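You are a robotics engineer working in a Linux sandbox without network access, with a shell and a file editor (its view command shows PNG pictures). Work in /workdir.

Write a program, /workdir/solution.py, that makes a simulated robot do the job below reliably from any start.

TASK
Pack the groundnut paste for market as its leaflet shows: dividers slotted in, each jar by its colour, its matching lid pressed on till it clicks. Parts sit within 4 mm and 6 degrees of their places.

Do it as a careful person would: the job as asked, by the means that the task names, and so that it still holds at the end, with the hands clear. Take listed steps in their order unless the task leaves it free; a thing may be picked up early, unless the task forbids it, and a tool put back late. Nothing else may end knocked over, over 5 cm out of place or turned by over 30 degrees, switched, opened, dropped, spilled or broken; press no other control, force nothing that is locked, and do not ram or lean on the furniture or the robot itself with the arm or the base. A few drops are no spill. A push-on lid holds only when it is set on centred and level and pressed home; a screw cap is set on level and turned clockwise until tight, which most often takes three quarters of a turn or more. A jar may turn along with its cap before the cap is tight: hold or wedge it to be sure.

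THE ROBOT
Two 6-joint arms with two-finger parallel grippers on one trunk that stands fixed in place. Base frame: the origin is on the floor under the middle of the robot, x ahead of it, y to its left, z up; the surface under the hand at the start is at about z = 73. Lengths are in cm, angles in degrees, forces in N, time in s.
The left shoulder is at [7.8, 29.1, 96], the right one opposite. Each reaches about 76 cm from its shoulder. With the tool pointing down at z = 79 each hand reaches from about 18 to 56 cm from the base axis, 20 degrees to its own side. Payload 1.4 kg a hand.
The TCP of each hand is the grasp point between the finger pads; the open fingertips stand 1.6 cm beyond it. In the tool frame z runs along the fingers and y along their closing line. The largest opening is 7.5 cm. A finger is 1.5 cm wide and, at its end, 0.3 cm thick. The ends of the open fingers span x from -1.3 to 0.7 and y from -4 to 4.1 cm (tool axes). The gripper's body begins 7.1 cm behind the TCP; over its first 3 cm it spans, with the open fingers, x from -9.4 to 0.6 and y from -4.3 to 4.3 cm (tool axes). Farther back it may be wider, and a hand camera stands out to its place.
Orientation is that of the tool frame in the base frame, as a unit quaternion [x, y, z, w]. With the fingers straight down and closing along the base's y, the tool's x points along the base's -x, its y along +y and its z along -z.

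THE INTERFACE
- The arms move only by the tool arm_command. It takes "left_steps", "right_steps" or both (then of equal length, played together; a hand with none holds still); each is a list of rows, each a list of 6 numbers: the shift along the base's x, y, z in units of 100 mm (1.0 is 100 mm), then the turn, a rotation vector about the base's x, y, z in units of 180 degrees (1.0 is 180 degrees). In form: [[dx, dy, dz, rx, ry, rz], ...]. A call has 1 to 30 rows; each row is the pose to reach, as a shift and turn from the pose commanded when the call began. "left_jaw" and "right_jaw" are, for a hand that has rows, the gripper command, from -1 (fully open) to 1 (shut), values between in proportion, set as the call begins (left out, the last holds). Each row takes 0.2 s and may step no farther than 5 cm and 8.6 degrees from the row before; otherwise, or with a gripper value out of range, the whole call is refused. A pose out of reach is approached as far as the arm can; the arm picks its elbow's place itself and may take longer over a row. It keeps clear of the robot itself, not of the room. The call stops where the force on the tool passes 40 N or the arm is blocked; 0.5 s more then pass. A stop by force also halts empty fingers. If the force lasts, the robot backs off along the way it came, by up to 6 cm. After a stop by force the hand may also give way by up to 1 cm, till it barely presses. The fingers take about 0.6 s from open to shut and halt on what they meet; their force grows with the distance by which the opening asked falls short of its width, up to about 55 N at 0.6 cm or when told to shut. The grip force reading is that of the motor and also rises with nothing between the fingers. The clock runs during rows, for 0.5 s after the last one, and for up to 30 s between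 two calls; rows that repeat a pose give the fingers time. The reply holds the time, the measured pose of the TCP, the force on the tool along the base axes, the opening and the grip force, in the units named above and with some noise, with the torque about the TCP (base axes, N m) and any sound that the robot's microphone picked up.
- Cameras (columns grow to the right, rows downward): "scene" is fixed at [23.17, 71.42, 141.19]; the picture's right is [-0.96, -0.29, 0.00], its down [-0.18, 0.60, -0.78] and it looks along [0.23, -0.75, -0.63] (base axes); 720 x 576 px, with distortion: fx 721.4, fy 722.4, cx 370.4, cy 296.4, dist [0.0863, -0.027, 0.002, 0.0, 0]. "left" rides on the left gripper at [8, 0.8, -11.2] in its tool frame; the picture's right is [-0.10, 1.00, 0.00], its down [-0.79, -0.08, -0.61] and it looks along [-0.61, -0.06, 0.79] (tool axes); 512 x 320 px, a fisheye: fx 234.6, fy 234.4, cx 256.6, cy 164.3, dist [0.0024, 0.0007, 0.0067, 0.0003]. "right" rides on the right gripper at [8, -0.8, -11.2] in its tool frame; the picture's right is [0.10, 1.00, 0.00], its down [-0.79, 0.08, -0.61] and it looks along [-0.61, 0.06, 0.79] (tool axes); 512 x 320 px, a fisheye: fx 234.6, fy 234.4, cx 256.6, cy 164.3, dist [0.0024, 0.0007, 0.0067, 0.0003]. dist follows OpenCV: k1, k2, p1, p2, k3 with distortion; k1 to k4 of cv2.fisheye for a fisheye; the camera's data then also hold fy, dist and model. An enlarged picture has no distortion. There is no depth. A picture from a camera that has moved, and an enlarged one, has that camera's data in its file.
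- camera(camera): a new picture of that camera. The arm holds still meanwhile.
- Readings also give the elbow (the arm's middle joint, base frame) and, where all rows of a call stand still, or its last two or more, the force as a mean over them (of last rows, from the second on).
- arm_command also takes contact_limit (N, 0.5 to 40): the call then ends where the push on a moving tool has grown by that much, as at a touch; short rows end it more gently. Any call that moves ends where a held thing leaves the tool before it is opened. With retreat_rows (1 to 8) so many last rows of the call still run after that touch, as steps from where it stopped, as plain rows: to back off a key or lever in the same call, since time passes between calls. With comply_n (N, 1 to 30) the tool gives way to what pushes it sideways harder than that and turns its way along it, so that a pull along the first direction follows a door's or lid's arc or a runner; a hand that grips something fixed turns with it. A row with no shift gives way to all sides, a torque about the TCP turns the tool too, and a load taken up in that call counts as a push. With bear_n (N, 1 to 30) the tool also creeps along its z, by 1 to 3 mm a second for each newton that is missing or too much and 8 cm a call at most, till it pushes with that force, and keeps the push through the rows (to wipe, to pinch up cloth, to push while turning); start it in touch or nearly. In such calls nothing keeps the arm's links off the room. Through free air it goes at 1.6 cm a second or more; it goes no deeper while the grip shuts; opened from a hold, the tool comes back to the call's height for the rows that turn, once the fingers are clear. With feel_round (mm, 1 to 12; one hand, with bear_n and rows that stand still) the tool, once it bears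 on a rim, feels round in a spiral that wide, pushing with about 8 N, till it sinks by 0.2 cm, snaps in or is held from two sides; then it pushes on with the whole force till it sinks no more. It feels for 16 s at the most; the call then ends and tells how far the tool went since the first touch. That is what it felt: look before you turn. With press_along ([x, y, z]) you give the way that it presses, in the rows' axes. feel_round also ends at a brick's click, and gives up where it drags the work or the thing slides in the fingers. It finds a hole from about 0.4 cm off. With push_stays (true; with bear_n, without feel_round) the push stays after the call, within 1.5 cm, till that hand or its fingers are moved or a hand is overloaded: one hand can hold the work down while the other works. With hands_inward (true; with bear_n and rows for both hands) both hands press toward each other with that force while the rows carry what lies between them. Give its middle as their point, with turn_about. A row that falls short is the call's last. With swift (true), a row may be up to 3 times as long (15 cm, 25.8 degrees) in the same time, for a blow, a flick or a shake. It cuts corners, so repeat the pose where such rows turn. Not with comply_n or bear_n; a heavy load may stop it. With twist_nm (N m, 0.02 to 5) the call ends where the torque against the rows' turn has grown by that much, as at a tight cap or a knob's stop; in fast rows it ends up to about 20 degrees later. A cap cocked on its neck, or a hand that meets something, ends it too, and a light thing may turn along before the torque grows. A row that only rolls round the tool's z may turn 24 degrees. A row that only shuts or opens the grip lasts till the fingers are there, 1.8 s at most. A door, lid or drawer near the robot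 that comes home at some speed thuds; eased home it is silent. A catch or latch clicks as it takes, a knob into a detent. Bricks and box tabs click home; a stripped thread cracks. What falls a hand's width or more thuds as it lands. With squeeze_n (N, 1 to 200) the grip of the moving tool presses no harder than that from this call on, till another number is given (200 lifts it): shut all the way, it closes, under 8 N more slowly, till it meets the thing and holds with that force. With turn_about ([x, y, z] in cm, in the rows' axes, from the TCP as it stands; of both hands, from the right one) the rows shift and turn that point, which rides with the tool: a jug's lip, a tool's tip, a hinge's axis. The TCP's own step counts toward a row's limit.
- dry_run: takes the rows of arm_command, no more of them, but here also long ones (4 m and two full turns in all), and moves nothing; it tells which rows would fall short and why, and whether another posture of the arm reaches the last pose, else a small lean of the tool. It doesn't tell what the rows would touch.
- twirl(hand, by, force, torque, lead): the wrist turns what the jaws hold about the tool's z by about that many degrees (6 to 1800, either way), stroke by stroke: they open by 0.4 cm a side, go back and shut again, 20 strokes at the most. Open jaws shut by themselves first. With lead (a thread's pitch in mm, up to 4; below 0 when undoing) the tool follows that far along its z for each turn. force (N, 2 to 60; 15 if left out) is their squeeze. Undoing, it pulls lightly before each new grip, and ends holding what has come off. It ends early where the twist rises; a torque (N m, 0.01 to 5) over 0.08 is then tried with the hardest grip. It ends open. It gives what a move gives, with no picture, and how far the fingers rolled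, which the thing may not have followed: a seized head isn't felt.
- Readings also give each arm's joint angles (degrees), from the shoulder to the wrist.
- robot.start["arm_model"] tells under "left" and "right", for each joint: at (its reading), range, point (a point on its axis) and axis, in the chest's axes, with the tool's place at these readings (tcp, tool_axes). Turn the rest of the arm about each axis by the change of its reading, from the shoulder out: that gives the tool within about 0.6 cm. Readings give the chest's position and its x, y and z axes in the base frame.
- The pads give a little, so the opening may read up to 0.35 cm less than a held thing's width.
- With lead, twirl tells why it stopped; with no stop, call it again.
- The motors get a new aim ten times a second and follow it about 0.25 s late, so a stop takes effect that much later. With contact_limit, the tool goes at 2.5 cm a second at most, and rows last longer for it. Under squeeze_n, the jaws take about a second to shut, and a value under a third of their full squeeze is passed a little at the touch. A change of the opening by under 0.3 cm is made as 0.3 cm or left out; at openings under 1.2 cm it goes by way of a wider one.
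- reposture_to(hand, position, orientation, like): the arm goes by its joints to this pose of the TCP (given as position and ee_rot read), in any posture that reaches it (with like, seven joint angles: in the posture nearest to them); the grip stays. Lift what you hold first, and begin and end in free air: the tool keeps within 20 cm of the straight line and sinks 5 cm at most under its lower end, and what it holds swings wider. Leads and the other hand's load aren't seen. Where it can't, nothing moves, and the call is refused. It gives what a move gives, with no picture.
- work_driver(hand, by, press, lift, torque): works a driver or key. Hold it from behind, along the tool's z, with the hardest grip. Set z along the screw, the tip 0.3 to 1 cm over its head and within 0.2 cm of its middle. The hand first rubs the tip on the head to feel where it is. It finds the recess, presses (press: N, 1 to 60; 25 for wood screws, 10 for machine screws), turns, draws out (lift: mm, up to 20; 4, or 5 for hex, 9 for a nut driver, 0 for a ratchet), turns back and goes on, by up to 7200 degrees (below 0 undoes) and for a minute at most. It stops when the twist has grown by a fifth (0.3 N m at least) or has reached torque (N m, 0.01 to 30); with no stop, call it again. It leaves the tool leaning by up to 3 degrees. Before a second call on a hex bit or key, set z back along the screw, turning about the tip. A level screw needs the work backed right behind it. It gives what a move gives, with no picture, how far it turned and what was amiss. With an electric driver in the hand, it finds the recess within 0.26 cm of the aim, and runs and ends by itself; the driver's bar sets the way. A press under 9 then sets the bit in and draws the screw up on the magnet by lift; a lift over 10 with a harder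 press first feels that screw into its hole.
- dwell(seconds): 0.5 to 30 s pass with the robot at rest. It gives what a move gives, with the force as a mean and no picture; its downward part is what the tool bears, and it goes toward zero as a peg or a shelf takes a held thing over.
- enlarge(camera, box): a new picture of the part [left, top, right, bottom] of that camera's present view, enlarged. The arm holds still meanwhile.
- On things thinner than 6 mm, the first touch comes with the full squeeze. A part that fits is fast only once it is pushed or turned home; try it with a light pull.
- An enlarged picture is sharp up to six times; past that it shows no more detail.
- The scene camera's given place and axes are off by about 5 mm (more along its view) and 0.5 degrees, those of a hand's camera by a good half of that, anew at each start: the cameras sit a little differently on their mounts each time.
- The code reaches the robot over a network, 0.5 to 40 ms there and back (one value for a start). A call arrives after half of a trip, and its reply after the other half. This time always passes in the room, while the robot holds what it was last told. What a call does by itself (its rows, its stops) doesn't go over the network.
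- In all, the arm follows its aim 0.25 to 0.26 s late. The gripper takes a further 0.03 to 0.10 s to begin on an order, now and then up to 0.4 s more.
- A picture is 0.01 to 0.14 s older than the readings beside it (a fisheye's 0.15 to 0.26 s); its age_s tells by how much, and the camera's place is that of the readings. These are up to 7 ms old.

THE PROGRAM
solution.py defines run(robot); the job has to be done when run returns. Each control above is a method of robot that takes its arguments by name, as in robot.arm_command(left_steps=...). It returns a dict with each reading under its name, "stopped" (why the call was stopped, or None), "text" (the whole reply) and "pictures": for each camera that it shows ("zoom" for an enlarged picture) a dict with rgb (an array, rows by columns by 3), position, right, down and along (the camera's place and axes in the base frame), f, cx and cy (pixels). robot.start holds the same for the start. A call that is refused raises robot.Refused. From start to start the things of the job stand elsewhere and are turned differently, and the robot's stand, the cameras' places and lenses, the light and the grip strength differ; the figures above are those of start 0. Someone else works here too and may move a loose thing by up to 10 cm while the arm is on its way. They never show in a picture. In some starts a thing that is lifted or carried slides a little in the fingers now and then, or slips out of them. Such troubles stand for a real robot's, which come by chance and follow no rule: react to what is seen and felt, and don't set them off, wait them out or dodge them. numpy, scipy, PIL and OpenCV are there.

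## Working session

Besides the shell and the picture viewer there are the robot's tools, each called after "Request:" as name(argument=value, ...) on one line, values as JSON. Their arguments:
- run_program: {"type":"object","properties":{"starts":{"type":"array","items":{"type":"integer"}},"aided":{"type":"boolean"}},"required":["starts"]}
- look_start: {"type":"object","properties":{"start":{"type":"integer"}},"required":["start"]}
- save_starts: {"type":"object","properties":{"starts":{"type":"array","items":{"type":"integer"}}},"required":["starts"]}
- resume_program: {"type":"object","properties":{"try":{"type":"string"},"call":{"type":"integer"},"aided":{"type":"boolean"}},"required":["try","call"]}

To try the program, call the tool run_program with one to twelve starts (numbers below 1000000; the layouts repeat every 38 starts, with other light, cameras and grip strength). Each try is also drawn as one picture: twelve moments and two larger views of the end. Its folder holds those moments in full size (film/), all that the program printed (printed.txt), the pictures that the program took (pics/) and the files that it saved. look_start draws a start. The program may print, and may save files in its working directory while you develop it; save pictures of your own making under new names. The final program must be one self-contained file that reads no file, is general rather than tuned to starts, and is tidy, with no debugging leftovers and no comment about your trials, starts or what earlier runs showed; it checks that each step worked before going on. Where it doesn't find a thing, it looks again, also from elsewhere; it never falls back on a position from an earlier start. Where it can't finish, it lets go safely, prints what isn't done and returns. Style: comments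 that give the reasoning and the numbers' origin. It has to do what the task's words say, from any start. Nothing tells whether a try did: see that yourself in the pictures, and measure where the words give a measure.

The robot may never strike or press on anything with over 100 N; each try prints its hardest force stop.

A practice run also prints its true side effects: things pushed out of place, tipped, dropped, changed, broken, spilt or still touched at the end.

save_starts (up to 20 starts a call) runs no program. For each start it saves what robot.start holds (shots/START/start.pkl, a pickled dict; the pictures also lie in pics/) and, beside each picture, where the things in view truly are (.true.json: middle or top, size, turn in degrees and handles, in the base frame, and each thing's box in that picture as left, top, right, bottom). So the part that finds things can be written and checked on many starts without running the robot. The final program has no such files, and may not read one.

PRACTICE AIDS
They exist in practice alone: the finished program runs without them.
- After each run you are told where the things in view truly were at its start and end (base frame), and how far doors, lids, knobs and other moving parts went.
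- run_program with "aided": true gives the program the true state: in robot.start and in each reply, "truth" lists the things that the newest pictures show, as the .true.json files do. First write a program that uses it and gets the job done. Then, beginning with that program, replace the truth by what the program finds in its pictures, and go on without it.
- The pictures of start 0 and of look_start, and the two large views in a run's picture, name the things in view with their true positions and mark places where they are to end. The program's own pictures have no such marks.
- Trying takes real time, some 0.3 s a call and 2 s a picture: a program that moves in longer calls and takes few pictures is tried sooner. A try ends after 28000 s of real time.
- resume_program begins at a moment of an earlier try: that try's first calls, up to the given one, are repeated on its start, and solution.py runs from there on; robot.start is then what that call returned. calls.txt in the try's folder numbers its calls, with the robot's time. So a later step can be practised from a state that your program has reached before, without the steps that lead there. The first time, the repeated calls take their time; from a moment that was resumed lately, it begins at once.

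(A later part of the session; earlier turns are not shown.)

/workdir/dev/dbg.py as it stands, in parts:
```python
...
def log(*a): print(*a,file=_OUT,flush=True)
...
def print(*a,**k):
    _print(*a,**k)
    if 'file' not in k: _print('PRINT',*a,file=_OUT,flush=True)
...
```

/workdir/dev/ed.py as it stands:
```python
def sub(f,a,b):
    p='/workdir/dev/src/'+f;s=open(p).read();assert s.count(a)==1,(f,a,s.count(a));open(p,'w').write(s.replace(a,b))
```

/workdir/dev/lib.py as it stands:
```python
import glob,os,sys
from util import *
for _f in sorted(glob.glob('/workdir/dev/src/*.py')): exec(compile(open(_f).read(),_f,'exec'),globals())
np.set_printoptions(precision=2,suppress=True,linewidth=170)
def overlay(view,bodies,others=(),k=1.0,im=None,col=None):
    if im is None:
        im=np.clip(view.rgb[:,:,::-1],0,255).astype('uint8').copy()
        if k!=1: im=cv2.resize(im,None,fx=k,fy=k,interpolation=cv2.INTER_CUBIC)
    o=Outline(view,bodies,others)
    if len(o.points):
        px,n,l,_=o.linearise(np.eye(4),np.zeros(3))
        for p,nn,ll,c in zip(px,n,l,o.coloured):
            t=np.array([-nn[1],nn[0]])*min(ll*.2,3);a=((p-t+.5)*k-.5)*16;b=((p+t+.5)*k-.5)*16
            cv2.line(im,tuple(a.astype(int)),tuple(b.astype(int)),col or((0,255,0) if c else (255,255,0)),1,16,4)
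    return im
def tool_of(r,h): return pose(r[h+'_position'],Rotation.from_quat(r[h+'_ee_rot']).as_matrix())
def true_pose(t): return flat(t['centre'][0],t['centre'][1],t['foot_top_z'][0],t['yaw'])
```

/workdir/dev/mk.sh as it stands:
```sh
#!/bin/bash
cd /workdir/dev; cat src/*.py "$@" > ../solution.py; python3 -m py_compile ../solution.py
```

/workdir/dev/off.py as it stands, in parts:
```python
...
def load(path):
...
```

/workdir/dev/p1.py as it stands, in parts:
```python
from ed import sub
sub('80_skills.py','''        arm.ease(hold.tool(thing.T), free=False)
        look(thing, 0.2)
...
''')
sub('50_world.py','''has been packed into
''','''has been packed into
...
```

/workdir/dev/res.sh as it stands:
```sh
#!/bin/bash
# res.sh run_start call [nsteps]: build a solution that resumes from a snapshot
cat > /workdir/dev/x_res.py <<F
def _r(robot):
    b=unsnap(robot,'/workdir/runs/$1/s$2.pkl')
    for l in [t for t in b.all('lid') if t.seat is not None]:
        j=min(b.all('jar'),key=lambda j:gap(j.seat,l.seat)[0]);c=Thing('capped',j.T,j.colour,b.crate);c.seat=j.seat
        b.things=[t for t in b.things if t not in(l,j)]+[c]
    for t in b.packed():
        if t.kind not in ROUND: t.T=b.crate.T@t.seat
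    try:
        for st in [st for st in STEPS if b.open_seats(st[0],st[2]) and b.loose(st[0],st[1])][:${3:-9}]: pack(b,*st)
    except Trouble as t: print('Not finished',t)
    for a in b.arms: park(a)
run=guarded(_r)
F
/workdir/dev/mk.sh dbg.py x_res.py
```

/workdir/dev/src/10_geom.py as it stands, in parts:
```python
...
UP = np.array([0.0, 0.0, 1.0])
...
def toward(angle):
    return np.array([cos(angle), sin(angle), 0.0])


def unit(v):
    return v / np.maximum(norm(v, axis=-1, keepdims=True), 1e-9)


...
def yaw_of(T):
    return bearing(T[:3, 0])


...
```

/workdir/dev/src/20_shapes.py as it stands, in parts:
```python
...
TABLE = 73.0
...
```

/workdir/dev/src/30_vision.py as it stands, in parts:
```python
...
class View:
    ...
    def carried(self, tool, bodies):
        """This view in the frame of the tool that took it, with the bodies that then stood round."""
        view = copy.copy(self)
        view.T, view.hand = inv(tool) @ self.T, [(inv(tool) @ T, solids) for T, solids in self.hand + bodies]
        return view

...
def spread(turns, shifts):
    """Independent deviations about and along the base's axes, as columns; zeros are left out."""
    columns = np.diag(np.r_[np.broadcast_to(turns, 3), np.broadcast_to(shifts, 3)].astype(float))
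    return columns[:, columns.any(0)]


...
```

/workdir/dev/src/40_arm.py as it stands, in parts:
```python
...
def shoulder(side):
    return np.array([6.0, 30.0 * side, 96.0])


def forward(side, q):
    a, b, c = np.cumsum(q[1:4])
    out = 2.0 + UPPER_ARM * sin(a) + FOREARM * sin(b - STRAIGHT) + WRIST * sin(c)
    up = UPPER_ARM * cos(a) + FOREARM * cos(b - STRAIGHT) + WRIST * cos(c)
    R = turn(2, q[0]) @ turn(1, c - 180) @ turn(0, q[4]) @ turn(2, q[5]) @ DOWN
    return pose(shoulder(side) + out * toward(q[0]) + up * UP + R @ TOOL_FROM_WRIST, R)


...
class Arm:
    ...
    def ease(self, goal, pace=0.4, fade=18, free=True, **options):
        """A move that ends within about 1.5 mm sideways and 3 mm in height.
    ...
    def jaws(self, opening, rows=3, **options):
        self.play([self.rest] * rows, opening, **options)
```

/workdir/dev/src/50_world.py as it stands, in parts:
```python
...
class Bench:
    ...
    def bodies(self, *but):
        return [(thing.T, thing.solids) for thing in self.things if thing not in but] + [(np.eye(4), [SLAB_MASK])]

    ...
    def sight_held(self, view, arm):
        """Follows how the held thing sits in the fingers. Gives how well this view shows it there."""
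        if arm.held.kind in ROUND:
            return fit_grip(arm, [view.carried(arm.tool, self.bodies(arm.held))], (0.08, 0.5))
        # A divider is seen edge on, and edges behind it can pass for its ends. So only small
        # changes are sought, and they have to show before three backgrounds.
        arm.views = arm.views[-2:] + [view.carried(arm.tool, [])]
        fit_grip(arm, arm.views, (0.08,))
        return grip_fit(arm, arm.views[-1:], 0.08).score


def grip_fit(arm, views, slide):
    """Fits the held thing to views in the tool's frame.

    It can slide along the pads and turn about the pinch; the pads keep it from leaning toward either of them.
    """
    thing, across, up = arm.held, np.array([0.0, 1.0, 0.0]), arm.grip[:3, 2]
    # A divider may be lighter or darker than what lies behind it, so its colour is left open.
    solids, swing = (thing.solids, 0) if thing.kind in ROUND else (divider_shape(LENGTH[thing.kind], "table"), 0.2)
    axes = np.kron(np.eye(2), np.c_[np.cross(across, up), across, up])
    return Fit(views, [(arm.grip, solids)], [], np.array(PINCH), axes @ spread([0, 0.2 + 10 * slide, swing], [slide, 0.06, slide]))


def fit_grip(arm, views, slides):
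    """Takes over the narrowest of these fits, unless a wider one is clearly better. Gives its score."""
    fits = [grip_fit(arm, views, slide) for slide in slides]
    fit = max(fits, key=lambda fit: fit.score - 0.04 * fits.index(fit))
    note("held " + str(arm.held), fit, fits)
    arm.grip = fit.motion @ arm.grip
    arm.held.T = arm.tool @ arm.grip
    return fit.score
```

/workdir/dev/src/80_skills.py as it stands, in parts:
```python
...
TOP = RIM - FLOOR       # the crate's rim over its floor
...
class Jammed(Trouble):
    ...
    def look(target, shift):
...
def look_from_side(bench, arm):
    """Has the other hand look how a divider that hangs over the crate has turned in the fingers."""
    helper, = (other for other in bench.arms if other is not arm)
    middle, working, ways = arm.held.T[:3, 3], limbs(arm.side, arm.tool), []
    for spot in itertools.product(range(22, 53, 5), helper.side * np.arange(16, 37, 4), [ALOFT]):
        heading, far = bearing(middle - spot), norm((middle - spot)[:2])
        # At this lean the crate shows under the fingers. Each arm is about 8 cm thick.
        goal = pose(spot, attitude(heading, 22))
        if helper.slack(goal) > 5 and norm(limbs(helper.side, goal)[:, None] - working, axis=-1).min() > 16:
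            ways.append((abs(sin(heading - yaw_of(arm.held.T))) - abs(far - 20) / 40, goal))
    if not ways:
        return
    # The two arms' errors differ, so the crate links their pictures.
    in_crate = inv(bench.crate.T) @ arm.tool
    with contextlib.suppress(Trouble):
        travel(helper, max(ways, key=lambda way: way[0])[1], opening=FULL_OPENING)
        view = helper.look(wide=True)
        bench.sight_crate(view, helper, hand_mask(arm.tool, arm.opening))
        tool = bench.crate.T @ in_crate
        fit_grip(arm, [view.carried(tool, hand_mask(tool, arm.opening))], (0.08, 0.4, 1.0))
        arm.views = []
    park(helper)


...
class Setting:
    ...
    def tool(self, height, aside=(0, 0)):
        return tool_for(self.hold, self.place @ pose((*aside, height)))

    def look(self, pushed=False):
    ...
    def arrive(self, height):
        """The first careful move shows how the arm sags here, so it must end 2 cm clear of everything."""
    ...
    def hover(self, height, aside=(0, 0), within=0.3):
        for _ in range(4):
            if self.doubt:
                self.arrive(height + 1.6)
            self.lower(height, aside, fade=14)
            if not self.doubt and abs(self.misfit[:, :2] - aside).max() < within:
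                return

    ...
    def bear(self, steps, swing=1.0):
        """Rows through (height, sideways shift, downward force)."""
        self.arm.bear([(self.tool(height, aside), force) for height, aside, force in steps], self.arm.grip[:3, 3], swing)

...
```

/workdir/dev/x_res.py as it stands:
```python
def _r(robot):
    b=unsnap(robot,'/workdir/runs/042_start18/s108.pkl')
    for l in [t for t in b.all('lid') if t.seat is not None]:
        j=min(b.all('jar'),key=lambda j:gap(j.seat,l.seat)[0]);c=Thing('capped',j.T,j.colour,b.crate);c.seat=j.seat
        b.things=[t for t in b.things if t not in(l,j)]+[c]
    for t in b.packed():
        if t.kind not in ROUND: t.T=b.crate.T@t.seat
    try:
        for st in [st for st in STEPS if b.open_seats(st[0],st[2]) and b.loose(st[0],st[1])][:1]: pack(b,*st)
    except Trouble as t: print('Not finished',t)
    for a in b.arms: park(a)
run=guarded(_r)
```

```bash
cd /workdir/dev; cat > dv.sh <<'EOF'
#!/bin/bash
# compact log of a run: dv.sh RUN [from] [n]
sed -n "${2:-1},\$p" /workdir/runs/$1/log.txt | grep -v "crate[012] score" | awk '/\] held/{sub(/.*score /,""); printf "h%s ",$1; next} {print}' | sed 's/  */ /g; s/EST \[[^]]*\]//' | cut -c1-170 | head -${3:-80}
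EOF
chmod +x dv.sh; ./dv.sh 043_start18
```

```text
PLAN short divider [34.06 -1.16] [3.3 0. ] left 19 -2.6 -70 1.1 call 108
 [1] rack score 0.79 n 379 z 1.4 [-0.48 0.25 -0.21 0.04 -0.36 0.11]
 [2] short divider score 0.90 n 89 z 0.4 [-0.02 0.02 0.14 0.03 0.1 -0. ]
 [3] short divider score 0.74 n 75 z 0.5 [-0.05 -0.06 0.14 0.04 0.01 -0.05]
 take miss [ 0.11 0.07 -0.1 ]
 grip 0.52
h0.63 h0.65 misfit [ 0.1 -0.62 9.48 0.09 -0.94 9.63] 0.9 TRUE [ 0.07 -0.8 9.5 ] tilt 1 dz 0.2  126
h0.67 misfit [-0.08 0.16 6.01 -0.08 0.15 5.85] 0.8 TRUE [-0.14 0.1 5.9 ] tilt 1 dz 0.2  129
h0.67 misfit [-0.09 0.06 4.56 -0.09 0.05 4.47] 0.6 TRUE [-0.14 -0. 4.5 ] tilt 0 dz 0.0  132
 misfit [ 0.39 -0.21 3.51 0.39 -0.14 3.7 ] 0.8 TRUE [ 0.32 -0.19 3.6 ] tilt 2 dz 0.4  135
h0.61 misfit [ 0.08 -0.12 4.81 0.08 0.02 4.8 ] 0.2 TRUE [ 0.12 -0.1 4.6 ] tilt 2 dz 0.5  139
 misfit [-0.72 0.18 3.81 -0.72 0.07 3.91] 0.5 TRUE [-0.69 0.17 3.6 ] tilt 2 dz 0.4  142
h0.57 misfit [-0.1 -0.16 8.53 -0.1 -0.27 8.53] 0.2 TRUE [-0.14 -0.3 8.3 ] tilt 2 dz 0.4  147
h0.83 h0.65 misfit [-0.22 -0.01 8.32 -0.23 -0.11 7.97] 1.5 TRUE [-0.24 -0.1 8. ] tilt 2 dz 0.5  155
h0.67 misfit [ 0.09 -0.13 6.33 0.09 -0.13 6.29] 0.2 TRUE [ 0.06 -0.2 6.2 ] tilt 1 dz 0.2  158
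h0.68 misfit [-0.37 0.22 4.56 -0.37 0.21 4.31] 1.2 TRUE [-0.35 0.19 4.3 ] tilt 1 dz 0.3  161
h0.69 misfit [0.11 0.06 5.08 0.11 0.06 5.03] 0.2 TRUE [0.16 0. 5. ] tilt 0 dz 0.0  164
 misfit [-0.04 0.05 2.97 -0.04 0.06 2.96] 0.2 TRUE [ 0.02 -0. 2.9 ] tilt 0 dz 0.1  168
 misfit [-0.07 0.05 1.3 -0.07 0.07 1.25] 0.2 TRUE [-0.04 0.1 1.2 ] tilt 0 dz 0.1  172
 misfit [ 0.05 -0.05 0.26 0.05 -0.01 0.24] 0.1 TRUE [ 0.12 -0.1 0.2 ] tilt 0 dz 0.1  175
 DONE short divider [ 0. -0. 0. 0. 0. -0.] 315.6
PLAN short divider [38.05 -0.1 ] [-3.3 0. ] left 12 -2.6 -70 1.0 call 180
 [31] rack score 0.80 n 338 z 1.6 [ 0.01 0.6 -0.71 -0.19 0.23 -0.18]
 [32] short divider score 0.94 n 89 z 0.5 [ 0.14 -0.04 0.08 0.06 0.05 -0. ]
 [33] short divider score 0.80 n 77 z 0.7 [ 0.08 -0.13 0.24 0.06 -0. -0.08]
 take miss [-0.07 0.08 -0.44]
 [34] short divider score 0.76 n 75 z 0.3 [ 0.08 -0.06 -0.1 -0.01 -0.01 -0.01]
 take miss [-0.04 0.08 -0.33]
 grip 0.49
h0.64 h0.66 misfit [ 0.59 -0.51 9.42 0.58 -0.75 9.9 ] 2.4 TRUE [ 0.51 -0.58 9.7 ] tilt 2 dz 0.5  201
h0.67 misfit [-0.05 0.19 6.17 -0.05 0.21 6.1 ] 0.5 TRUE [-0.12 0.2 6.2 ] tilt 1 dz 0.1  205
h0.64 misfit [ 0.11 -0.04 4.87 0.11 -0.02 4.88] 0.1 TRUE [-0.02 0. 4.9 ] tilt 0 dz -0.0  208
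 misfit [ 0.43 -0.13 3.42 0.43 -0.1 3.71] 1.3 TRUE [ 0.29 -0.19 3.6 ] tilt 2 dz 0.4  211
h0.60 misfit [-0.17 0.04 4.71 -0.17 0.04 4.74] 0.2 TRUE [-0.22 -0.01 4.8 ] tilt 0 dz 0.1  215
 misfit [ 0.07 -0.08 3.89 0.07 -0.04 4.1 ] 1.2 TRUE [-0.01 -0.1 4. ] tilt 1 dz 0.3  218
h0.66 misfit [-0.09 -0. 8.02 -0.09 -0.01 7.93] 0.4 TRUE [-0.21 -0.11 8. ] tilt 1 dz 0.2  223
h0.91 h0.65 misfit [ 0.42 -0.24 9.55 0.42 -0.24 9.79] 1.2 TRUE [ 0.3 -0.29 9.6 ] tilt 1 dz 0.2  230
h0.66 misfit [ 0.03 -0.05 6.44 0.03 -0.04 6.41] 0.2 TRUE [-0.01 -0.1 6.4 ] tilt 0 dz -0.0  233
h0.69 misfit [-0.63 0.33 4.21 -0.63 0.32 3.85] 1.6 TRUE [-0.73 0.28 4. ] tilt 1 dz 0.3  236
h0.68 misfit [0.12 0. 5.3 0.12 0.03 5.49] 0.8 TRUE [-0.02 0. 5.4 ] tilt 1 dz 0.2  239
 misfit [-0.06 0.11 2.5 -0.06 0.05 2.33] 0.9 TRUE [-0.02 0.1 2.4 ] tilt 1 dz 0.2  242
 misfit [ 0.05 0.02 0.74 0.05 -0.03 0.67] 0.3 TRUE [0.04 0. 0.7 ] tilt 0 dz -0.0  246
 DONE short divider [-0. -0. 0. -0. 0. -0.] 449.5
 [64] short divider score 0.95 n 221 z 0.7 [ 0. -0.18 0. 0.01 -0.01 0.03]
 [65] short divider score 0.94 n 166 z 0.7 [ 0. -0.28 0. -0. -0.01 0.01]
INSPECT 
 CHECK short divider [ 0.01 -0.01 0.01 0.01 -0.01 0.05]
 CHECK short divider [-0. -0.01 -0.02 -0. -0.01 0.05]
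JUDGE 3 l0/-0 s1/-0 s1/-0
END calls 269 clock 484.1 real 344 cpu 28
```

```bash
cd /workdir/dev; cat > t_f.py <<'EOF'
from lib import *
import pickle
for d in ['042_start18','043_start18','039_start18','039_start3','039_start8','039_start10','039_start12','039_start14','039_start16','038_start25','038_start33','038_start1','038_start32']:
    L=pickle.load(open(f'/workdir/runs/{d}/log.pkl','rb'))
    R=[]
    for side,rest,j,F,M,clk,n,held in L:
        if 14<=n<=24 and held:
            A,B=forward(side,rest),forward(side,j);out=unit((A[:3,3]-shoulder(side))*[1,1,0]);e=(B-A)[:3,3]
            if A[2,3]>TABLE+6.6: R.append((n%4,e@out,e@np.cross(UP,out),e[2],*(j-rest)))
    R=np.array(R);s=f'{d:12s} sd {R[:,1:4].std(0)} '
    for k in range(4):
        r=R[R[:,0]==k]
        if len(r): s+=f' |{k} n{len(r)} '+' '.join(f'{x:+.2f}' for x in r[:,1:4].mean(0))
    print(s)
EOF
python3 t_f.py
```

```text
042_start18  sd [0.3  0.07 0.56]  |0 n22 -0.03 -0.00 +0.00 |1 n41 +0.04 -0.01 +0.01 |2 n24 -0.11 -0.01 -0.21 |3 n16 +0.08 -0.01 +0.08
043_start18  sd [0.22 0.09 0.43]  |0 n5 -0.09 -0.01 +0.05 |1 n6 +0.11 -0.09 +0.13 |2 n4 -0.03 -0.03 -0.11 |3 n5 +0.13 -0.09 +0.42
039_start18  sd [0.25 0.15 0.55]  |0 n27 -0.03 -0.01 +0.04 |1 n17 -0.07 +0.02 -0.14 |2 n12 -0.04 +0.04 -0.07 |3 n18 -0.00 -0.03 +0.15
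039_start3   sd [0.19 0.11 0.37]  |0 n27 +0.05 -0.01 +0.19 |1 n17 -0.08 +0.02 -0.13 |2 n11 +0.05 +0.05 +0.05 |3 n9 -0.10 +0.02 +0.12
039_start8   sd [0.14 0.13 0.29]  |0 n12 +0.01 -0.01 +0.08 |1 n17 -0.09 +0.01 -0.05 |2 n13 -0.02 +0.05 +0.14 |3 n8 -0.09 -0.05 -0.02
039_start10  sd [0.23 0.18 0.44]  |0 n26 +0.04 -0.03 +0.15 |1 n20 +0.00 -0.03 +0.02 |2 n11 -0.00 -0.01 +0.02 |3 n13 +0.02 +0.06 -0.08
039_start12  sd [0.17 0.14 0.39]  |0 n9 +0.01 +0.03 -0.04 |1 n21 -0.02 +0.02 -0.00 |2 n11 +0.01 -0.03 +0.18 |3 n12 -0.11 -0.06 -0.07
039_start14  sd [0.16 0.16 0.36]  |0 n19 -0.03 -0.00 +0.02 |1 n19 -0.03 +0.04 +0.00 |2 n11 -0.02 -0.10 +0.13 |3 n7 -0.10 -0.03 +0.08
039_start16  sd [0.17 0.16 0.35]  |0 n15 -0.02 -0.05 +0.17 |1 n20 -0.01 +0.06 +0.04 |2 n12 -0.06 +0.03 -0.08 |3 n9 -0.26 -0.08 -0.28
038_start25  sd [0.27 0.12 0.56]  |0 n31 +0.00 +0.00 +0.04 |1 n21 -0.13 -0.01 -0.10 |2 n14 +0.03 -0.06 -0.11 |3 n18 -0.17 -0.02 -0.18
038_start33  sd [0.21 0.12 0.48]  |0 n20 -0.05 -0.03 +0.06 |1 n17 +0.01 +0.04 +0.03 |2 n15 -0.07 +0.01 -0.21 |3 n15 -0.08 -0.04 -0.07
038_start1   sd [0.22 0.14 0.45]  |0 n26 +0.04 +0.01 +0.18 |1 n15 -0.13 -0.00 -0.15 |2 n9 -0.03 -0.01 -0.06 |3 n10 -0.09 -0.03 -0.16
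038_start32  sd [0.18 0.12 0.39]  |0 n15 -0.07 -0.04 +0.01 |1 n19 +0.00 +0.03 +0.06 |2 n12 -0.03 +0.02 -0.14 |3 n8 -0.13 -0.00 -0.12
```

```bash
cd /workdir/dev; cat > t_f.py <<'EOF'
from lib import *
import pickle,sys
L=pickle.load(open(f'/workdir/runs/043_start18/log.pkl','rb'))
prev=None
for side,rest,j,F,M,clk,n,held in L:
    if n>8 and held:
        A,B=forward(side,rest),forward(side,j)
        print(n,n%4,'z',round(A[2,3]-TABLE,1),'q',rest[1:4].round(),'dq',(rest-prev)[1:4].round(1),'err',(j-rest).round(1),(B-A)[:3,3])
    prev=j
EOF
python3 t_f.py | head -40
```

```text
15 3 z 6.8 q [ 31. 109.  22.] dq [-2.9 -1.3  4.2] err [ 0.1 -0.1  0.3 -0.2 -0.3 -0.1] [-0.09  0.09 -0.08]
15 3 z 12.8 q [58. 46. 59.] dq [ 27.2 -63.4  37.2] err [-0.3 -1.4  0.1 -0.1 -0.4 -1.1] [-0.01 -0.33  1.15]
18 2 z 10.7 q [57. 52. 54.] dq [ 0.6  6.  -5.6] err [-0.1  0.3  0.2  0.  -0.1 -0.2] [-0.18  0.02 -0.35]
19 3 z 9.2 q [58. 55. 50.] dq [-0.2  3.2 -3.8] err [-0.   0.4 -0.3  0.2  0.1 -0.1] [-0.02  0.05 -0.19]
25 1 z 7.4 q [59. 57. 46.] dq [ 0.7  2.7 -3.8] err [-0.1 -0.8  0.3 -0.2  0.4 -0.1] [ 0.17 -0.08  0.64]
17 1 z 9.7 q [57. 55. 50.] dq [-1.  -2.1  3.9] err [-0.2  0.7 -0.6  0.2  0.1  0.3] [-0.06 -0.2  -0.32]
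17 1 z 9.2 q [57. 57. 49.] dq [-0.9  2.2 -1.6] err [-0.2 -0.2 -0.1 -0.2  0.1  0.2] [ 0.04 -0.21  0.18]
25 1 z 7.3 q [57. 60. 45.] dq [ 0.6  3.4 -3.9] err [-0.  -2.2  2.1 -0.5 -0.   0.1] [-0.28  0.1   0.93]
17 1 z 9.7 q [57. 55. 50.] dq [ 2.2 -7.4  5.8] err [-0.  -0.3 -0.4  0.4 -0.1 -0.1] [ 0.05 -0.09  0.42]
18 2 z 10.9 q [55. 55. 50.] dq [-1.1  6.4 -6.5] err [ 0.   0.5 -0.8  0.3  0.1  0.1] [ 0.16 -0.06 -0.02]
20 0 z 9.3 q [56. 58. 47.] dq [ 0.3  3.1 -3.5] err [-0.  -0.1  0.7  0.3  0.   0. ] [-0.38  0.23 -0.27]
16 0 z 9.3 q [56. 58. 46.] dq [-0.2 -0.  -0.8] err [-0.  -0.6  0.4 -0.2  0.  -0.1] [-0.02 -0.03  0.31]
25 1 z 7.4 q [57. 61. 42.] dq [ 1.4  2.5 -3.9] err [-0.1 -0.4  0.5  0.1  0.3  0. ] [-0.15  0.08  0.13]
19 3 z 5.9 q [58. 62. 40.] dq [ 1.5  1.1 -2.7] err [-0.1 -0.1 -0.1  0.1  0.1  0.3] [ 0.01 -0.07  0.1 ]
19 3 z 4.6 q [59. 63. 38.] dq [ 1.5  0.3 -1.9] err [-0.   0.3 -1.4  0.9 -0.1  0. ] [ 0.23 -0.16  0.31]
19 3 z 4.4 q [60. 62. 38.] dq [ 0.4  0.3 -0.5] err [ 0.1  0.5 -1.5  1.1 -0.1  0.1] [ 0.2  -0.1   0.24]
16 0 z 6.8 q [38. 95. 34.] dq [-2.5 -1.3  3.8] err [-0.  -0.1 -0.4  0.3 -0.2 -0.1] [ 0.08 -0.16  0.25]
15 3 z 13.1 q [57. 47. 63.] dq [ 18.6 -47.8  28.8] err [-0.2 -1.  -0.4 -0.5 -0.3 -0.8] [ 0.37 -0.36  1.04]
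18 2 z 10.9 q [58. 50. 60.] dq [ 1.9  3.6 -3. ] err [-0.1 -0.   0.6 -0.1  0.3  0. ] [-0.2   0.04 -0.23]
19 3 z 9.3 q [58. 53. 56.] dq [ 0.4  2.4 -3.1] err [ 0.   0.3 -1.   0.5 -0.1  0.1] [ 0.16 -0.08  0.15]
25 1 z 7.4 q [59. 55. 53.] dq [ 0.8  3.1 -3.8] err [ 0.  -1.2  0.9 -1.   0.2  0. ] [ 0.3  -0.07  0.66]
17 1 z 9.8 q [58. 52. 57.] dq [-0.  -4.   5.4] err [-0.1 -0.2 -0.2 -0.2 -0.1  0.1] [ 0.17 -0.19  0.3 ]
17 1 z 9.3 q [58. 54. 56.] dq [-0.2  2.1 -1.3] err [-0.1 -0.2  0.3 -0.2  0.1  0.1] [-0.04 -0.04  0.01]
25 1 z 7.5 q [59. 56. 53.] dq [ 1.4  1.7 -2.9] err [ 0.1 -1.4  0.3  0.1 -0.4  0.1] [ 0.17 -0.06  1.08]
17 1 z 9.8 q [58. 52. 58.] dq [ 1.1 -5.   5.1] err [ 0.1 -0.2 -0.  -0.2 -0.4 -0.1] [ 0.13 -0.05  0.17]
18 2 z 10.8 q [58. 49. 60.] dq [ 0.3  6.9 -6. ] err [-0.  -0.3  0.3 -0.3 -0.   0.2] [ 0.06 -0.07  0.17]
20 0 z 9.3 q [58. 54. 56.] dq [-0.2  4.3 -4. ] err [-0.1  0.6  0.1  0.5  0.2 -0. ] [-0.39  0.16 -0.6 ]
16 0 z 9.4 q [57. 54. 55.] dq [-1.   0.4 -0.9] err [ 0.1 -0.4 -0.5  0.2  0.  -0. ] [ 0.24 -0.02  0.55]
25 1 z 7.4 q [59. 57. 52.] dq [ 1.7  2.6 -3.4] err [-0.  -0.5  1.7 -0.5  0.3 -0. ] [-0.48  0.27 -0.35]
19 3 z 5.3 q [58. 62. 47.] dq [ 0.1  3.9 -4.6] err [-0.   0.5 -1.1  0.8 -0.   0.1] [ 0.09 -0.07  0.05]
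19 3 z 4.4 q [58. 64. 45.] dq [-0.2  2.5 -2.3] err [ 0.2 -0.1 -0.2 -0.3 -0.3 -0.1] [ 0.3  -0.02  0.2 ]
```

```bash
cd /workdir/dev; ./res.sh 039_start18 46 2; cat > x_f.py <<'EOF'
_si=slot_in;_k=[0]
def slot_in(s):
    _k[0]+=1
    s.arrive(TOP+2.5);ahead=toward(s.hold.heading-yaw_of(s.place))[:2]
    a=(1.3 if _k[0]!=3 else -1.3)*ahead+(0,1.2)
    s.hover(TOP+.9,a);s.bear([(h,a,0) for h in np.r_[np.linspace(TOP+.7,TOP-(2.2 if _k[0]==1 else 3),20),[TOP-(2.2 if _k[0]==1 else 3)]*6]]);s.look(pushed=True)
    s.arm.ease(s.tool(TOP+3,a),fade=4,free=False);s.doubt=True;log('FORCED')
    _si(s)
EOF
./mk.sh dbg.py x_f.py x_res.py
```

```text
(no output)
```

Request:
resume_program(try="039_start18", call=46, aided=true)

```text
start 18: the program ran to its end; ended at 486 s after 231 calls; force stops 0; side effects: none; picture: runs/044_start18/film.png
truly, at the start (base frame, cm): market crate middle [54.6, 6.5, 75.3], turned -90.0 degrees; long divider middle [42.0, 1.2, 75.6], turned -71.0 degrees; short divider middle [34.1, -1.5, 75.6], turned -71.0 degrees; short divider middle [38.0, -0.2, 75.6], turned -71.0 degrees; smooth paste jar middle [68.3, 9.6, 76.1], turned 159.0 degrees; smooth paste jar middle [54.5, 31.9, 76.1], turned -85.0 degrees; smooth paste jar middle [38.3, 20.9, 76.1], turned -137.0 degrees; crunchy paste jar middle [63.5, 25.6, 76.1], turned -39.0 degrees; crunchy paste jar middle [50.9, 23.3, 76.1], turned -96.0 degrees; crunchy paste jar middle [39.4, 31.2, 76.1], turned 168.0 degrees; jar lid middle [74.8, -23.7, 73.8], turned 113.0 degrees; jar lid middle [68.5, -2.3, 73.8], turned -179.0 degrees; jar lid middle [38.1, -24.4, 73.8], turned -109.0 degrees; jar lid middle [61.7, -12.2, 73.8], turned -149.0 degrees; jar lid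 middle [58.9, -21.0, 73.8], turned -161.0 degrees; jar lid middle [40.6, -15.7, 73.8], turned 75.0 degrees
truly, at the end (base frame, cm): market crate middle [54.0, 8.1, 75.3], turned -93.0 degrees; long divider middle [54.0, 8.1, 75.6], turned -92.0 degrees; short divider middle [54.0, 4.7, 75.6], turned -3.0 degrees; short divider middle [54.2, 11.3, 75.6], turned -3.0 degrees; smooth paste jar middle [68.3, 9.6, 76.1], turned 159.0 degrees; smooth paste jar middle [54.5, 31.9, 76.1], turned -85.0 degrees; smooth paste jar middle [38.3, 20.9, 76.1], turned -137.0 degrees; crunchy paste jar middle [63.5, 25.6, 76.1], turned -39.0 degrees; crunchy paste jar middle [50.9, 23.3, 76.1], turned -96.0 degrees; crunchy paste jar middle [39.4, 31.2, 76.1], turned 168.0 degrees; jar lid middle [74.8, -23.7, 73.8], turned 113.0 degrees; jar lid middle [68.5, -2.3, 73.8], turned -179.0 degrees; jar lid middle [38.1, -24.4, 73.8], turned -109.0 degrees; jar lid middle [61.7, -12.2, 73.8], turned -149.0 degrees; jar lid middle [58.9, -21.0, 73.8], turned -161.0 degrees; jar lid middle [40.6, -15.7, 73.8], turned 75.0 degrees
```

```bash
cd /workdir/dev; ./dv.sh 044_start18 1 100
```

```text
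PLAN long divider [42.09 2.37] [0. 0.] left 19 -5.0 -70 1.8 call 46
 [1] rack score 0.82 n 458 z 0.8 [-0.05 0.01 -0.36 -0.13 -0.65 0.13]
 [2] long divider score 0.96 n 134 z 0.5 [-0.07 0.06 0.13 0.11 0.05 -0.01]
 [3] long divider score 0.89 n 121 z 0.6 [-0.14 0. 0.17 0.06 0.05 -0.01]
 take miss [0.17 0.09 0.03]
 grip 0.52
h0.80 h0.75 misfit [ 0.15 -0.11 9.03 0.14 0.18 9.06] 1.2 TRUE [0.1 0. 9. ] tilt 1 dz 0.0  64
h0.76 misfit [ 0.01 -0.44 5.32 0.01 -0.46 5.15] 1.1 TRUE [ 0. -0.4 5.2] tilt 1 dz 0.2  67
h0.69 misfit [1.27 1.66 6.44 1.27 1.66 6.53] 1.7 TRUE [1.3 1.7 6.5] tilt 1 dz 0.1  71
h0.66 misfit [1.3 1.04 4.27 1.3 1.03 4.14] 0.4 TRUE [1.3 1.1 4.3] tilt 2 dz 0.5  74
 misfit [2.34 1.74 2.39 2.32 1.68 3.19] 2.5 TRUE [2.3 1.7 3. ] tilt 6 dz 2.1  77
FORCED
h0.66 misfit [ 0.39 -0.81 7.06 0.39 -0.76 6.86] 1.7 TRUE [ 0.4 -0.6 7.1] tilt 3 dz 0.8  82
h0.86 h0.53 misfit [-0.04 -0.03 8.88 -0.04 0.17 8.75] 0.6 TRUE [-0.3 0.1 8.6] tilt 0 dz 0.1  90
h0.55 misfit [ 0.08 -0.58 5.57 0.07 -0.54 5.14] 1.6 TRUE [-0.2 -0.5 5.1] tilt 1 dz 0.1  93
h0.58 misfit [ 0.12 -0.22 4.74 0.12 -0.21 4.55] 0.6 TRUE [-0.2 -0.2 4.4] tilt 1 dz 0.2  96
 misfit [ 0.44 -0.09 3.68 0.43 0.47 3.83] 1.4 TRUE [0.2 0.11 3.5 ] tilt 2 dz 0.6  99
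h0.52 misfit [-0.03 -0.06 4.67 -0.03 -0.04 4.51] 0.5 TRUE [-0.3 -0.11 4.3 ] tilt 1 dz 0.3  103
 misfit [ 0.22 -0.1 3.22 0.22 -0.01 3.2 ] 0.5 TRUE [-0.09 -0.11 2.9 ] tilt 0 dz 0.2  106
 misfit [ 0.37 -0.05 1.91 0.37 0.06 1.96] 0.4 TRUE [0.1 0.01 1.7 ] tilt 1 dz 0.3  109
 misfit [ 0.36 -0.09 0.38 0.36 0.05 0.47] 0.7 TRUE [-0. 0. 0.1] tilt 1 dz 0.3  112
 DONE long divider [ 0. -0. -0. 0. -0. 0.] 204.6
 [34] long divider score 0.80 n 279 z 1.7 [-0.02 0. -0. 0.1 0.02 0.01]
INSPECT 
 CHECK long divider [-0.03 0.1 0.01 -0.03 0.1 0.01]
PLAN short divider [38.02 0.27] [-3.3 0. ] left 12 -2.6 -70 1.0 call 129
 [35] rack score 0.76 n 293 z 1.0 [-0.3 0.18 -0.46 0.06 -0.26 0.1 ]
 [36] short divider score 0.96 n 89 z 1.1 [-0.03 -0. 0.3 0.14 0.26 -0.01]
 [37] short divider score 0.85 n 82 z 0.9 [ 0.01 -0.1 -0.07 -0.11 -0.13 -0.04]
 take miss [-0.01 0.11 -0.09]
 grip 0.52
h0.77 h0.76 misfit [ 0.13 -0.43 9.34 0.13 -0.67 9.68] 1.5 TRUE [ 0.1 -0.49 9.5 ] tilt 1 dz 0.3  147
h0.69 misfit [ 0.14 -0.01 6.29 0.14 0. 6.3 ] 0.6 TRUE [0.07 0.01 6. ] tilt 3 dz 0.7  150
h0.61 misfit [ 0.32 -0.07 8.13 0.32 -0.06 8.23] 0.6 TRUE [ 0.28 -0.07 7.9 ] tilt 3 dz 0.6  153
h0.88 h0.61 misfit [ 0.25 -0.05 8.2 0.25 -0.03 8.04] 0.8 TRUE [ 0.28 -0.07 7.9 ] tilt 3 dz 0.7  161
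h0.61 misfit [-0.05 -0.06 6.47 -0.05 -0.03 6.41] 0.3 TRUE [-0.02 -0.09 6.2 ] tilt 2 dz 0.5  164
h0.62 misfit [1.23 1.11 4.5 1.23 1.13 4.37] 0.6 TRUE [1.3 1.1 4.2] tilt 2 dz 0.5  168
 misfit [2.23 0.86 3.55 2.22 0.82 4.06] 2.3 TRUE [2.21 0.86 3.7 ] tilt 2 dz 0.5  171
FORCED
h0.58 misfit [-0.38 0.32 7.41 -0.4 0.2 6.73] 2.9 TRUE [-0.25 0.29 7. ] tilt 2 dz 0.5  175
h0.92 h0.58 misfit [-0.35 0.25 7.48 -0.37 0.14 6.86] 2.7 TRUE [-0.24 0.19 7.1 ] tilt 2 dz 0.5  182
h0.62 misfit [ 0.02 -0.25 6.37 0.02 -0.36 6.32] 0.2 TRUE [ 0.09 -0.29 6.3 ] tilt 0 dz 0.1  185
h0.62 misfit [ 0.12 -0.01 4.72 0.12 -0.04 4.77] 0.2 TRUE [0.17 0.02 4.7 ] tilt 1 dz 0.2  188
 misfit [-0.06 0.04 2.85 -0.06 0.04 2.74] 0.7 TRUE [-0.03 0.01 2.7 ] tilt 0 dz 0.1  192
 misfit [ 0.04 -0.06 1.23 0.04 -0.06 1.12] 0.5 TRUE [0.13 0.01 1.1 ] tilt 0 dz 0.1  195
 misfit [ 0.03 -0.07 0.15 0.03 -0.06 0.14] 0.1 TRUE [ 0.13 -0.09 0.1 ] tilt 1 dz 0.2  198
 DONE short divider [-0. 0. 0. -0. -0. -0.] 348.4
PLAN short divider [34.13 -1.38] [3.3 0. ] left 19 -2.6 -71 1.1 call 202
 [68] rack score 0.77 n 360 z 0.6 [-0.06 0.2 -0.11 -0.11 -0.11 -0.01]
 [69] short divider score 0.90 n 89 z 0.7 [ 0.02 0.03 0.21 0.12 0.15 -0.02]
 [70] short divider score 0.72 n 74 z 0.5 [-0. -0.09 0.05 -0.07 -0.05 -0.02]
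 take miss [ 0.14 -0.18 0.05]
 grip 0.52
h0.66 h0.66 misfit [-0.09 -0.41 9.43 -0.09 -0.77 9.7 ] 1.2 TRUE [-0.2 -0.62 9.5 ] tilt 1 dz 0.3  219
h0.68 misfit [0.14 0.02 6.47 0.14 0.02 6.49] 0.3 TRUE [ 0.07 -0. 6.4 ] tilt 0 dz 0.1  222
h0.66 misfit [-1.48 1.17 4.42 -1.48 1.17 4.3 ] 0.6 TRUE [-1.49 1.12 4. ] tilt 4 dz 0.8  225
 misfit [-0.61 1.06 3.79 -0.62 1.08 4.21] 1.9 TRUE [-0.68 1.06 3.6 ] tilt 2 dz 0.4  228
FORCED
h0.52 misfit [0.53 0.19 9.38 0.52 0.19 9.65] 1.3 TRUE [0.47 0.12 9.2 ] tilt 2 dz 0.5  233
h0.80 h0.67 misfit [-0.27 0.29 7.43 -0.28 0.23 7.07] 1.7 TRUE [-0.24 0.18 7.1 ] tilt 1 dz 0.1  242
h0.68 misfit [ 0.32 -0.23 6.68 0.32 -0.25 6.8 ] 0.6 TRUE [ 0.29 -0.29 6.6 ] tilt 1 dz 0.3  245
h0.69 misfit [-0.24 0.01 4.72 -0.24 -0.01 4.62] 0.5 TRUE [-0.23 -0.02 4.6 ] tilt 0 dz 0.1  248
 misfit [-0.17 0.09 2.62 -0.17 0.11 2.46] 0.8 TRUE [-0.03 0.09 2.5 ] tilt 0 dz 0.1  251
 misfit [-0.05 0.09 0.75 -0.05 -0.01 0.67] 0.4 TRUE [ 0.02 -0. 0.7 ] tilt 1 dz 0.1  255
 DONE short divider [ 0. 0. 0. 0. 0. -0.] 451.2
 [95] short divider score 0.96 n 205 z 0.7 [-0. -0.08 0. 0.01 -0.02 0.02]
 [96] short divider score 0.94 n 167 z 0.9 [-0.01 -0.27 0. 0.03 -0.02 0.02]
INSPECT 
 CHECK short divider [ 0.01 -0.02 0.02 0.01 -0.02 0.03]
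 CHECK short divider [ 0.03 -0.02 -0.01 0.03 -0.02 0.05]
JUDGE 3 l0/-0 s2/-0 s1/-0
END calls 277 clock 485.6 real 373 cpu 39
```

```bash
cd /workdir/dev; cat > t_ed.py <<'EOF'
from ed import sub
sub('50_world.py','''[view.carried(arm.tool, self.bodies(arm.held))], (0.08, 0.5))''','''[view.carried(arm.tool, self.bodies(arm.held))], [SNUG, (0.5, 5)])''')
sub('50_world.py','''        fit_grip(arm, arm.views, (0.08,))
        return grip_fit(arm, arm.views[-1:], 0.08).score


def grip_fit(arm, views, slide):''','''        fit_grip(arm, arm.views, [SNUG])
        return grip_fit(arm, arm.views[-1:], *SNUG).score


# How far a thing usually slides and turns in the fingers from one look to the next.
SNUG = (0.08, 1.0)


def grip_fit(arm, views, slide, pitch):''')
sub('50_world.py','''spread([0, 0.2 + 10 * slide, swing], [slide, 0.06, slide]))''','''spread([0, pitch, swing], [slide, 0.06, slide]))''')
sub('50_world.py','''def fit_grip(arm, views, slides):''','''def fit_grip(arm, views, plays):''')
sub('50_world.py','''[grip_fit(arm, views, slide) for slide in slides]''','''[grip_fit(arm, views, *play) for play in plays]''')
sub('80_skills.py','''(0.08, 0.4, 1.0))
        arm.views = []
''','''[SNUG, (0.3, 4), (0.8, 10)])
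        # That link is good to 3 mm only, and across its line of sight the own camera knows better.
        fit_grip(arm, arm.views[-1:], [(0.08, 0.4), (0.25, 0.4)])
        arm.views = []
''')
EOF
python3 t_ed.py; ./res.sh 039_start18 46 2; cat > x_f.py <<'EOF'
_si=slot_in;_k=[0]
def slot_in(s):
    _k[0]+=1
    s.arrive(TOP+2.5);ahead=toward(s.hold.heading-yaw_of(s.place))[:2]
    a=(1.3 if _k[0]!=3 else -2)*ahead+(0,1.2);d=1.2 if _k[0]==1 else 2
    s.hover(TOP+.9,a);s.arm.jaws(0,squeeze_n=8);s.bear([(h,a,0) for h in np.r_[np.linspace(TOP+.7,TOP-d,20),[TOP-d]*6]]);s.arm.jaws(0,rows=7,squeeze_n=200);s.look(pushed=True)
    s.arm.ease(s.tool(TOP+3,a),fade=4,free=False);s.doubt=True;log('FORCED')
    _si(s)
EOF
./mk.sh dbg.py x_f.py x_res.py
```

```text
(no output)
```

Request:
resume_program(try="039_start18", call=46, aided=true)

```text
start 18: the program ran to its end; ended at 520 s after 248 calls; force stops 0; side effects: none; picture: runs/045_start18/film.png
truly, at the start (base frame, cm): market crate middle [54.6, 6.5, 75.3], turned -90.0 degrees; long divider middle [42.0, 1.2, 75.6], turned -71.0 degrees; short divider middle [34.1, -1.5, 75.6], turned -71.0 degrees; short divider middle [38.0, -0.2, 75.6], turned -71.0 degrees; smooth paste jar middle [68.3, 9.6, 76.1], turned 159.0 degrees; smooth paste jar middle [54.5, 31.9, 76.1], turned -85.0 degrees; smooth paste jar middle [38.3, 20.9, 76.1], turned -137.0 degrees; crunchy paste jar middle [63.5, 25.6, 76.1], turned -39.0 degrees; crunchy paste jar middle [50.9, 23.3, 76.1], turned -96.0 degrees; crunchy paste jar middle [39.4, 31.2, 76.1], turned 168.0 degrees; jar lid middle [74.8, -23.7, 73.8], turned 113.0 degrees; jar lid middle [68.5, -2.3, 73.8], turned -179.0 degrees; jar lid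 middle [38.1, -24.4, 73.8], turned -109.0 degrees; jar lid middle [61.7, -12.2, 73.8], turned -149.0 degrees; jar lid middle [58.9, -21.0, 73.8], turned -161.0 degrees; jar lid middle [40.6, -15.7, 73.8], turned 75.0 degrees
truly, at the end (base frame, cm): market crate middle [55.8, 4.4, 75.3], turned -90.0 degrees; long divider middle [55.8, 4.4, 75.6], turned -90.0 degrees; short divider middle [55.8, 1.0, 75.6], turned 0.0 degrees; short divider middle [55.9, 7.6, 75.6], turned 0.0 degrees; smooth paste jar middle [68.3, 9.6, 76.1], turned 159.0 degrees; smooth paste jar middle [54.5, 31.9, 76.1], turned -85.0 degrees; smooth paste jar middle [38.3, 20.9, 76.1], turned -137.0 degrees; crunchy paste jar middle [63.5, 25.6, 76.1], turned -39.0 degrees; crunchy paste jar middle [50.9, 23.3, 76.1], turned -96.0 degrees; crunchy paste jar middle [39.4, 31.2, 76.1], turned 168.0 degrees; jar lid middle [74.8, -23.7, 73.8], turned 113.0 degrees; jar lid middle [68.5, -2.3, 73.8], turned -179.0 degrees; jar lid middle [38.1, -24.4, 73.8], turned -109.0 degrees; jar lid middle [61.7, -12.2, 73.8], turned -149.0 degrees; jar lid middle [58.9, -21.0, 73.8], turned -161.0 degrees; jar lid middle [40.6, -15.7, 73.8], turned 75.0 degrees
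```

```bash
cd /workdir/dev; ./dv.sh 045_start18 1 100 | grep -v "^ \["
```

```text
PLAN long divider [42.09 2.37] [0. 0.] left 19 -5.0 -70 1.8 call 46
 take miss [0.25 0.05 0.03]
 grip 0.52
h0.80 h0.77 misfit [ 0.14 -0.04 9.28 0.14 0.26 9.3 ] 1.7 TRUE [0.1 0.1 9.3] tilt 1 dz 0.0  64
h0.77 misfit [-0.08 -0.7 5.33 -0.08 -0.76 5.13] 1.5 TRUE [-0.1 -0.6 5.2] tilt 2 dz 0.2  67
h0.72 misfit [1.22 1.16 4.98 1.22 1.11 4.82] 0.6 TRUE [1.2 1.2 4.9] tilt 0 dz 0.2  70
 misfit [1.26 0.84 1.8 1.26 0.91 1.67] 0.7 TRUE [1.3 1. 2.5] tilt 9 dz 3.1  75
FORCED
h0.45 misfit [ 0.5 -0.4 7.94 0.5 -0.42 7.96] 0.4 TRUE [ 0.5 -0.2 8.7] tilt 9 dz 3.1  80
h0.86 h0.60 LEVEL [-0. 9.66 0. ] 0.52
h0.67 misfit [0.64 0.1 9.56 0.64 0.35 9.9 ] 1.8 TRUE [0.5 0.3 9.8] tilt 1 dz 0.3  94
h0.81 h0.61 h0.55 misfit [0.47 0.4 9.76 0.47 0.67 9.89] 1.3 TRUE [0.3 0.6 9.8] tilt 1 dz 0.0  103
h0.62 misfit [0.26 0.24 6.36 0.26 0.28 6.22] 0.7 TRUE [0.2 0.3 6.3] tilt 1 dz 0.2  106
h0.67 misfit [-0.17 -0.28 4.58 -0.18 -0.2 4.42] 0.6 TRUE [-0.2 -0.2 4.5] tilt 1 dz 0.2  110
 misfit [-0.25 -0.1 2.95 -0.25 -0.08 2.8 ] 0.5 TRUE [0. 0. 2.3] tilt 4 dz 1.4  113
 misfit [-0.25 -0.1 1.2 -0.25 -0.06 1.23] 0.4 TRUE [ 0. -0.1 0.7] tilt 3 dz 1.1  117
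 misfit [-0.2 0. 0.8 -0.2 0.03 1.02] 1.1 TRUE [0. 0.1 0.4] tilt 2 dz 0.8  120
 DONE long divider [ 0. 0. 0. 0. -0. -0.] 216.8
INSPECT 
 CHECK long divider [0.04 0.08 0.04 0.04 0.08 0.01]
PLAN short divider [34.07 -1.14] [3.3 0. ] left 26 -2.6 -70 1.7 call 137
 take miss [0.23 0.11 0.07]
 grip 0.52
h0.64 h0.59 misfit [-0.34 -0.42 9.41 -0.34 -0.8 9.49] 0.5 TRUE [-0.4 -0.6 9.4] tilt 1 dz 0.1  155
h0.82 h0.46 h0.45 misfit [-0.02 -0.54 9.52 -0.03 -0.9 9.59] 0.5 TRUE [-0.1 -0.7 9.5] tilt 1 dz 0.1  162
h0.55 misfit [-0.01 0.02 6.2 -0.01 0. 6.12] 0.6 TRUE [ 0. -0. 6.1] tilt 1 dz -0.0  165
h0.59 misfit [1.23 1.17 4.82 1.23 1.17 4.79] 0.1 TRUE [1.2 1.2 4.5] tilt 3 dz 0.6  168
 misfit [2.38 0.49 3.52 2.37 0.48 3.99] 2.4 TRUE [2.3 0.5 3.7] tilt 2 dz 0.4  173
FORCED
h0.53 misfit [ 0.36 0.07 7.15 0.36 -0.05 6.91] 1.0 TRUE [ 0.3 -0. 6.9] tilt 1 dz 0.3  177
h0.79 h0.53 h0.55 misfit [ 0.29 0.08 7.27 0.29 -0.05 6.95] 1.4 TRUE [ 0.3 -0. 7. ] tilt 1 dz 0.2  184
h0.59 misfit [ 0.29 -0.02 6.61 0.29 -0.02 6.64] 0.2 TRUE [ 0.3 -0. 6.6] tilt 1 dz 0.1  187
h0.61 misfit [-0.37 0.09 4.44 -0.37 0.09 4.27] 0.8 TRUE [-0.3 0.1 4.3] tilt 0 dz 0.0  190
h0.64 misfit [ 0.08 -0.24 4.8 0.08 -0.27 4.82] 0.4 TRUE [ 0.1 -0.3 4.7] tilt 1 dz 0.1  193
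 misfit [ 0.5 -0.06 3.48 0.49 0. 3.75] 1.2 TRUE [ 0.56 -0.09 3.6 ] tilt 2 dz 0.5  196
h0.56 misfit [-0.53 0.27 4.12 -0.53 0.39 3.85] 1.3 TRUE [-0.45 0.29 3.8 ] tilt 2 dz 0.4  200
h0.58 misfit [-0.02 -0.05 4.74 -0.02 0.03 4.7 ] 0.2 TRUE [0.06 0. 4.5 ] tilt 1 dz 0.1  203
 misfit [-0.12 0.14 2.97 -0.12 0.13 2.92] 0.2 TRUE [-0.04 -0. 2.8 ] tilt 1 dz 0.2  206
 misfit [-0. 0.02 1.34 -0. 0.04 1.34] 0.2 TRUE [ 0.16 -0.1 1.2 ] tilt 0 dz 0.1  209
 misfit [-0.01 0.05 0.11 -0.01 0.03 0.23] 0.8 TRUE [ 0.16 -0.1 -0. ] tilt 1 dz 0.1  212
 DONE short divider [-0. 0. -0. -0. 0. 0.] 380.1
PLAN short divider [38.32 -0.07] [-3.3 0. ] left 19 -2.6 -70 1.1 call 216
 take miss [ 0.22 0.23 -0.2 ]
 grip 0.52
h0.54 h0.56 misfit [ 0.11 -0.82 9.66 0.1 -1.03 9.98] 1.5 TRUE [-0.04 -1. 9.6 ] tilt 2 dz 0.4  233
h0.58 misfit [0.02 0.04 6.29 0.02 0.09 6.24] 0.2 TRUE [-0.06 -0. 6.1 ] tilt 3 dz 0.7  236
h0.62 misfit [-1.94 1.27 4.89 -1.94 1.3 4.81] 0.3 TRUE [-1.98 1.17 4.5 ] tilt 4 dz 0.9  239
 misfit [-0.5 0.67 3.56 -0.52 0.7 4.19] 2.9 TRUE [-0.67 0.59 3.6 ] tilt 2 dz 0.4  244
FORCED
h0.56 misfit [ 0.29 -0.07 9.18 0.29 -0.04 9.41] 1.1 TRUE [ 0.14 -0.1 9. ] tilt 3 dz 0.8  249
h0.83 h0.64 h0.59 misfit [-0.38 0.28 7.3 -0.39 0.28 6.83] 2.1 TRUE [-0.36 0.19 7. ] tilt 2 dz 0.6  257
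h0.67 misfit [-0.13 -0.17 6.1 -0.14 -0.26 6.05] 0.2 TRUE [-0.15 -0.3 6. ] tilt 1 dz 0.2  260
h0.70 misfit [ 0.03 0. 4.84 0.03 -0.06 4.8 ] 0.2 TRUE [ 0.04 -0.1 4.8 ] tilt 1 dz 0.1  263
 misfit [-0.04 0.11 2.73 -0.04 0.08 2.61] 0.6 TRUE [-0.16 -0. 2.6 ] tilt 1 dz 0.2  266
 misfit [0.02 0.03 1.2 0.02 0.01 1.19] 0.2 TRUE [0. 0. 1.2] tilt 0 dz 0.1  269
 misfit [ 0.1 -0.03 0.12 0.1 -0.05 0.21] 0.6 TRUE [ 0.1 -0.1 0.2] tilt 1 dz 0.1  272
 DONE short divider [-0. -0. -0. -0. 0. -0.] 485.3
INSPECT 
 CHECK short divider [ 0.03 -0.01 0.03 0.03 -0.01 0.02]
 CHECK short divider [ 0. -0.01 -0.02 0. -0.01 0.03]
JUDGE 3 l0/-0 s1/-0 s1/-0
END calls 294 clock 520.3 real 404 cpu 39
```

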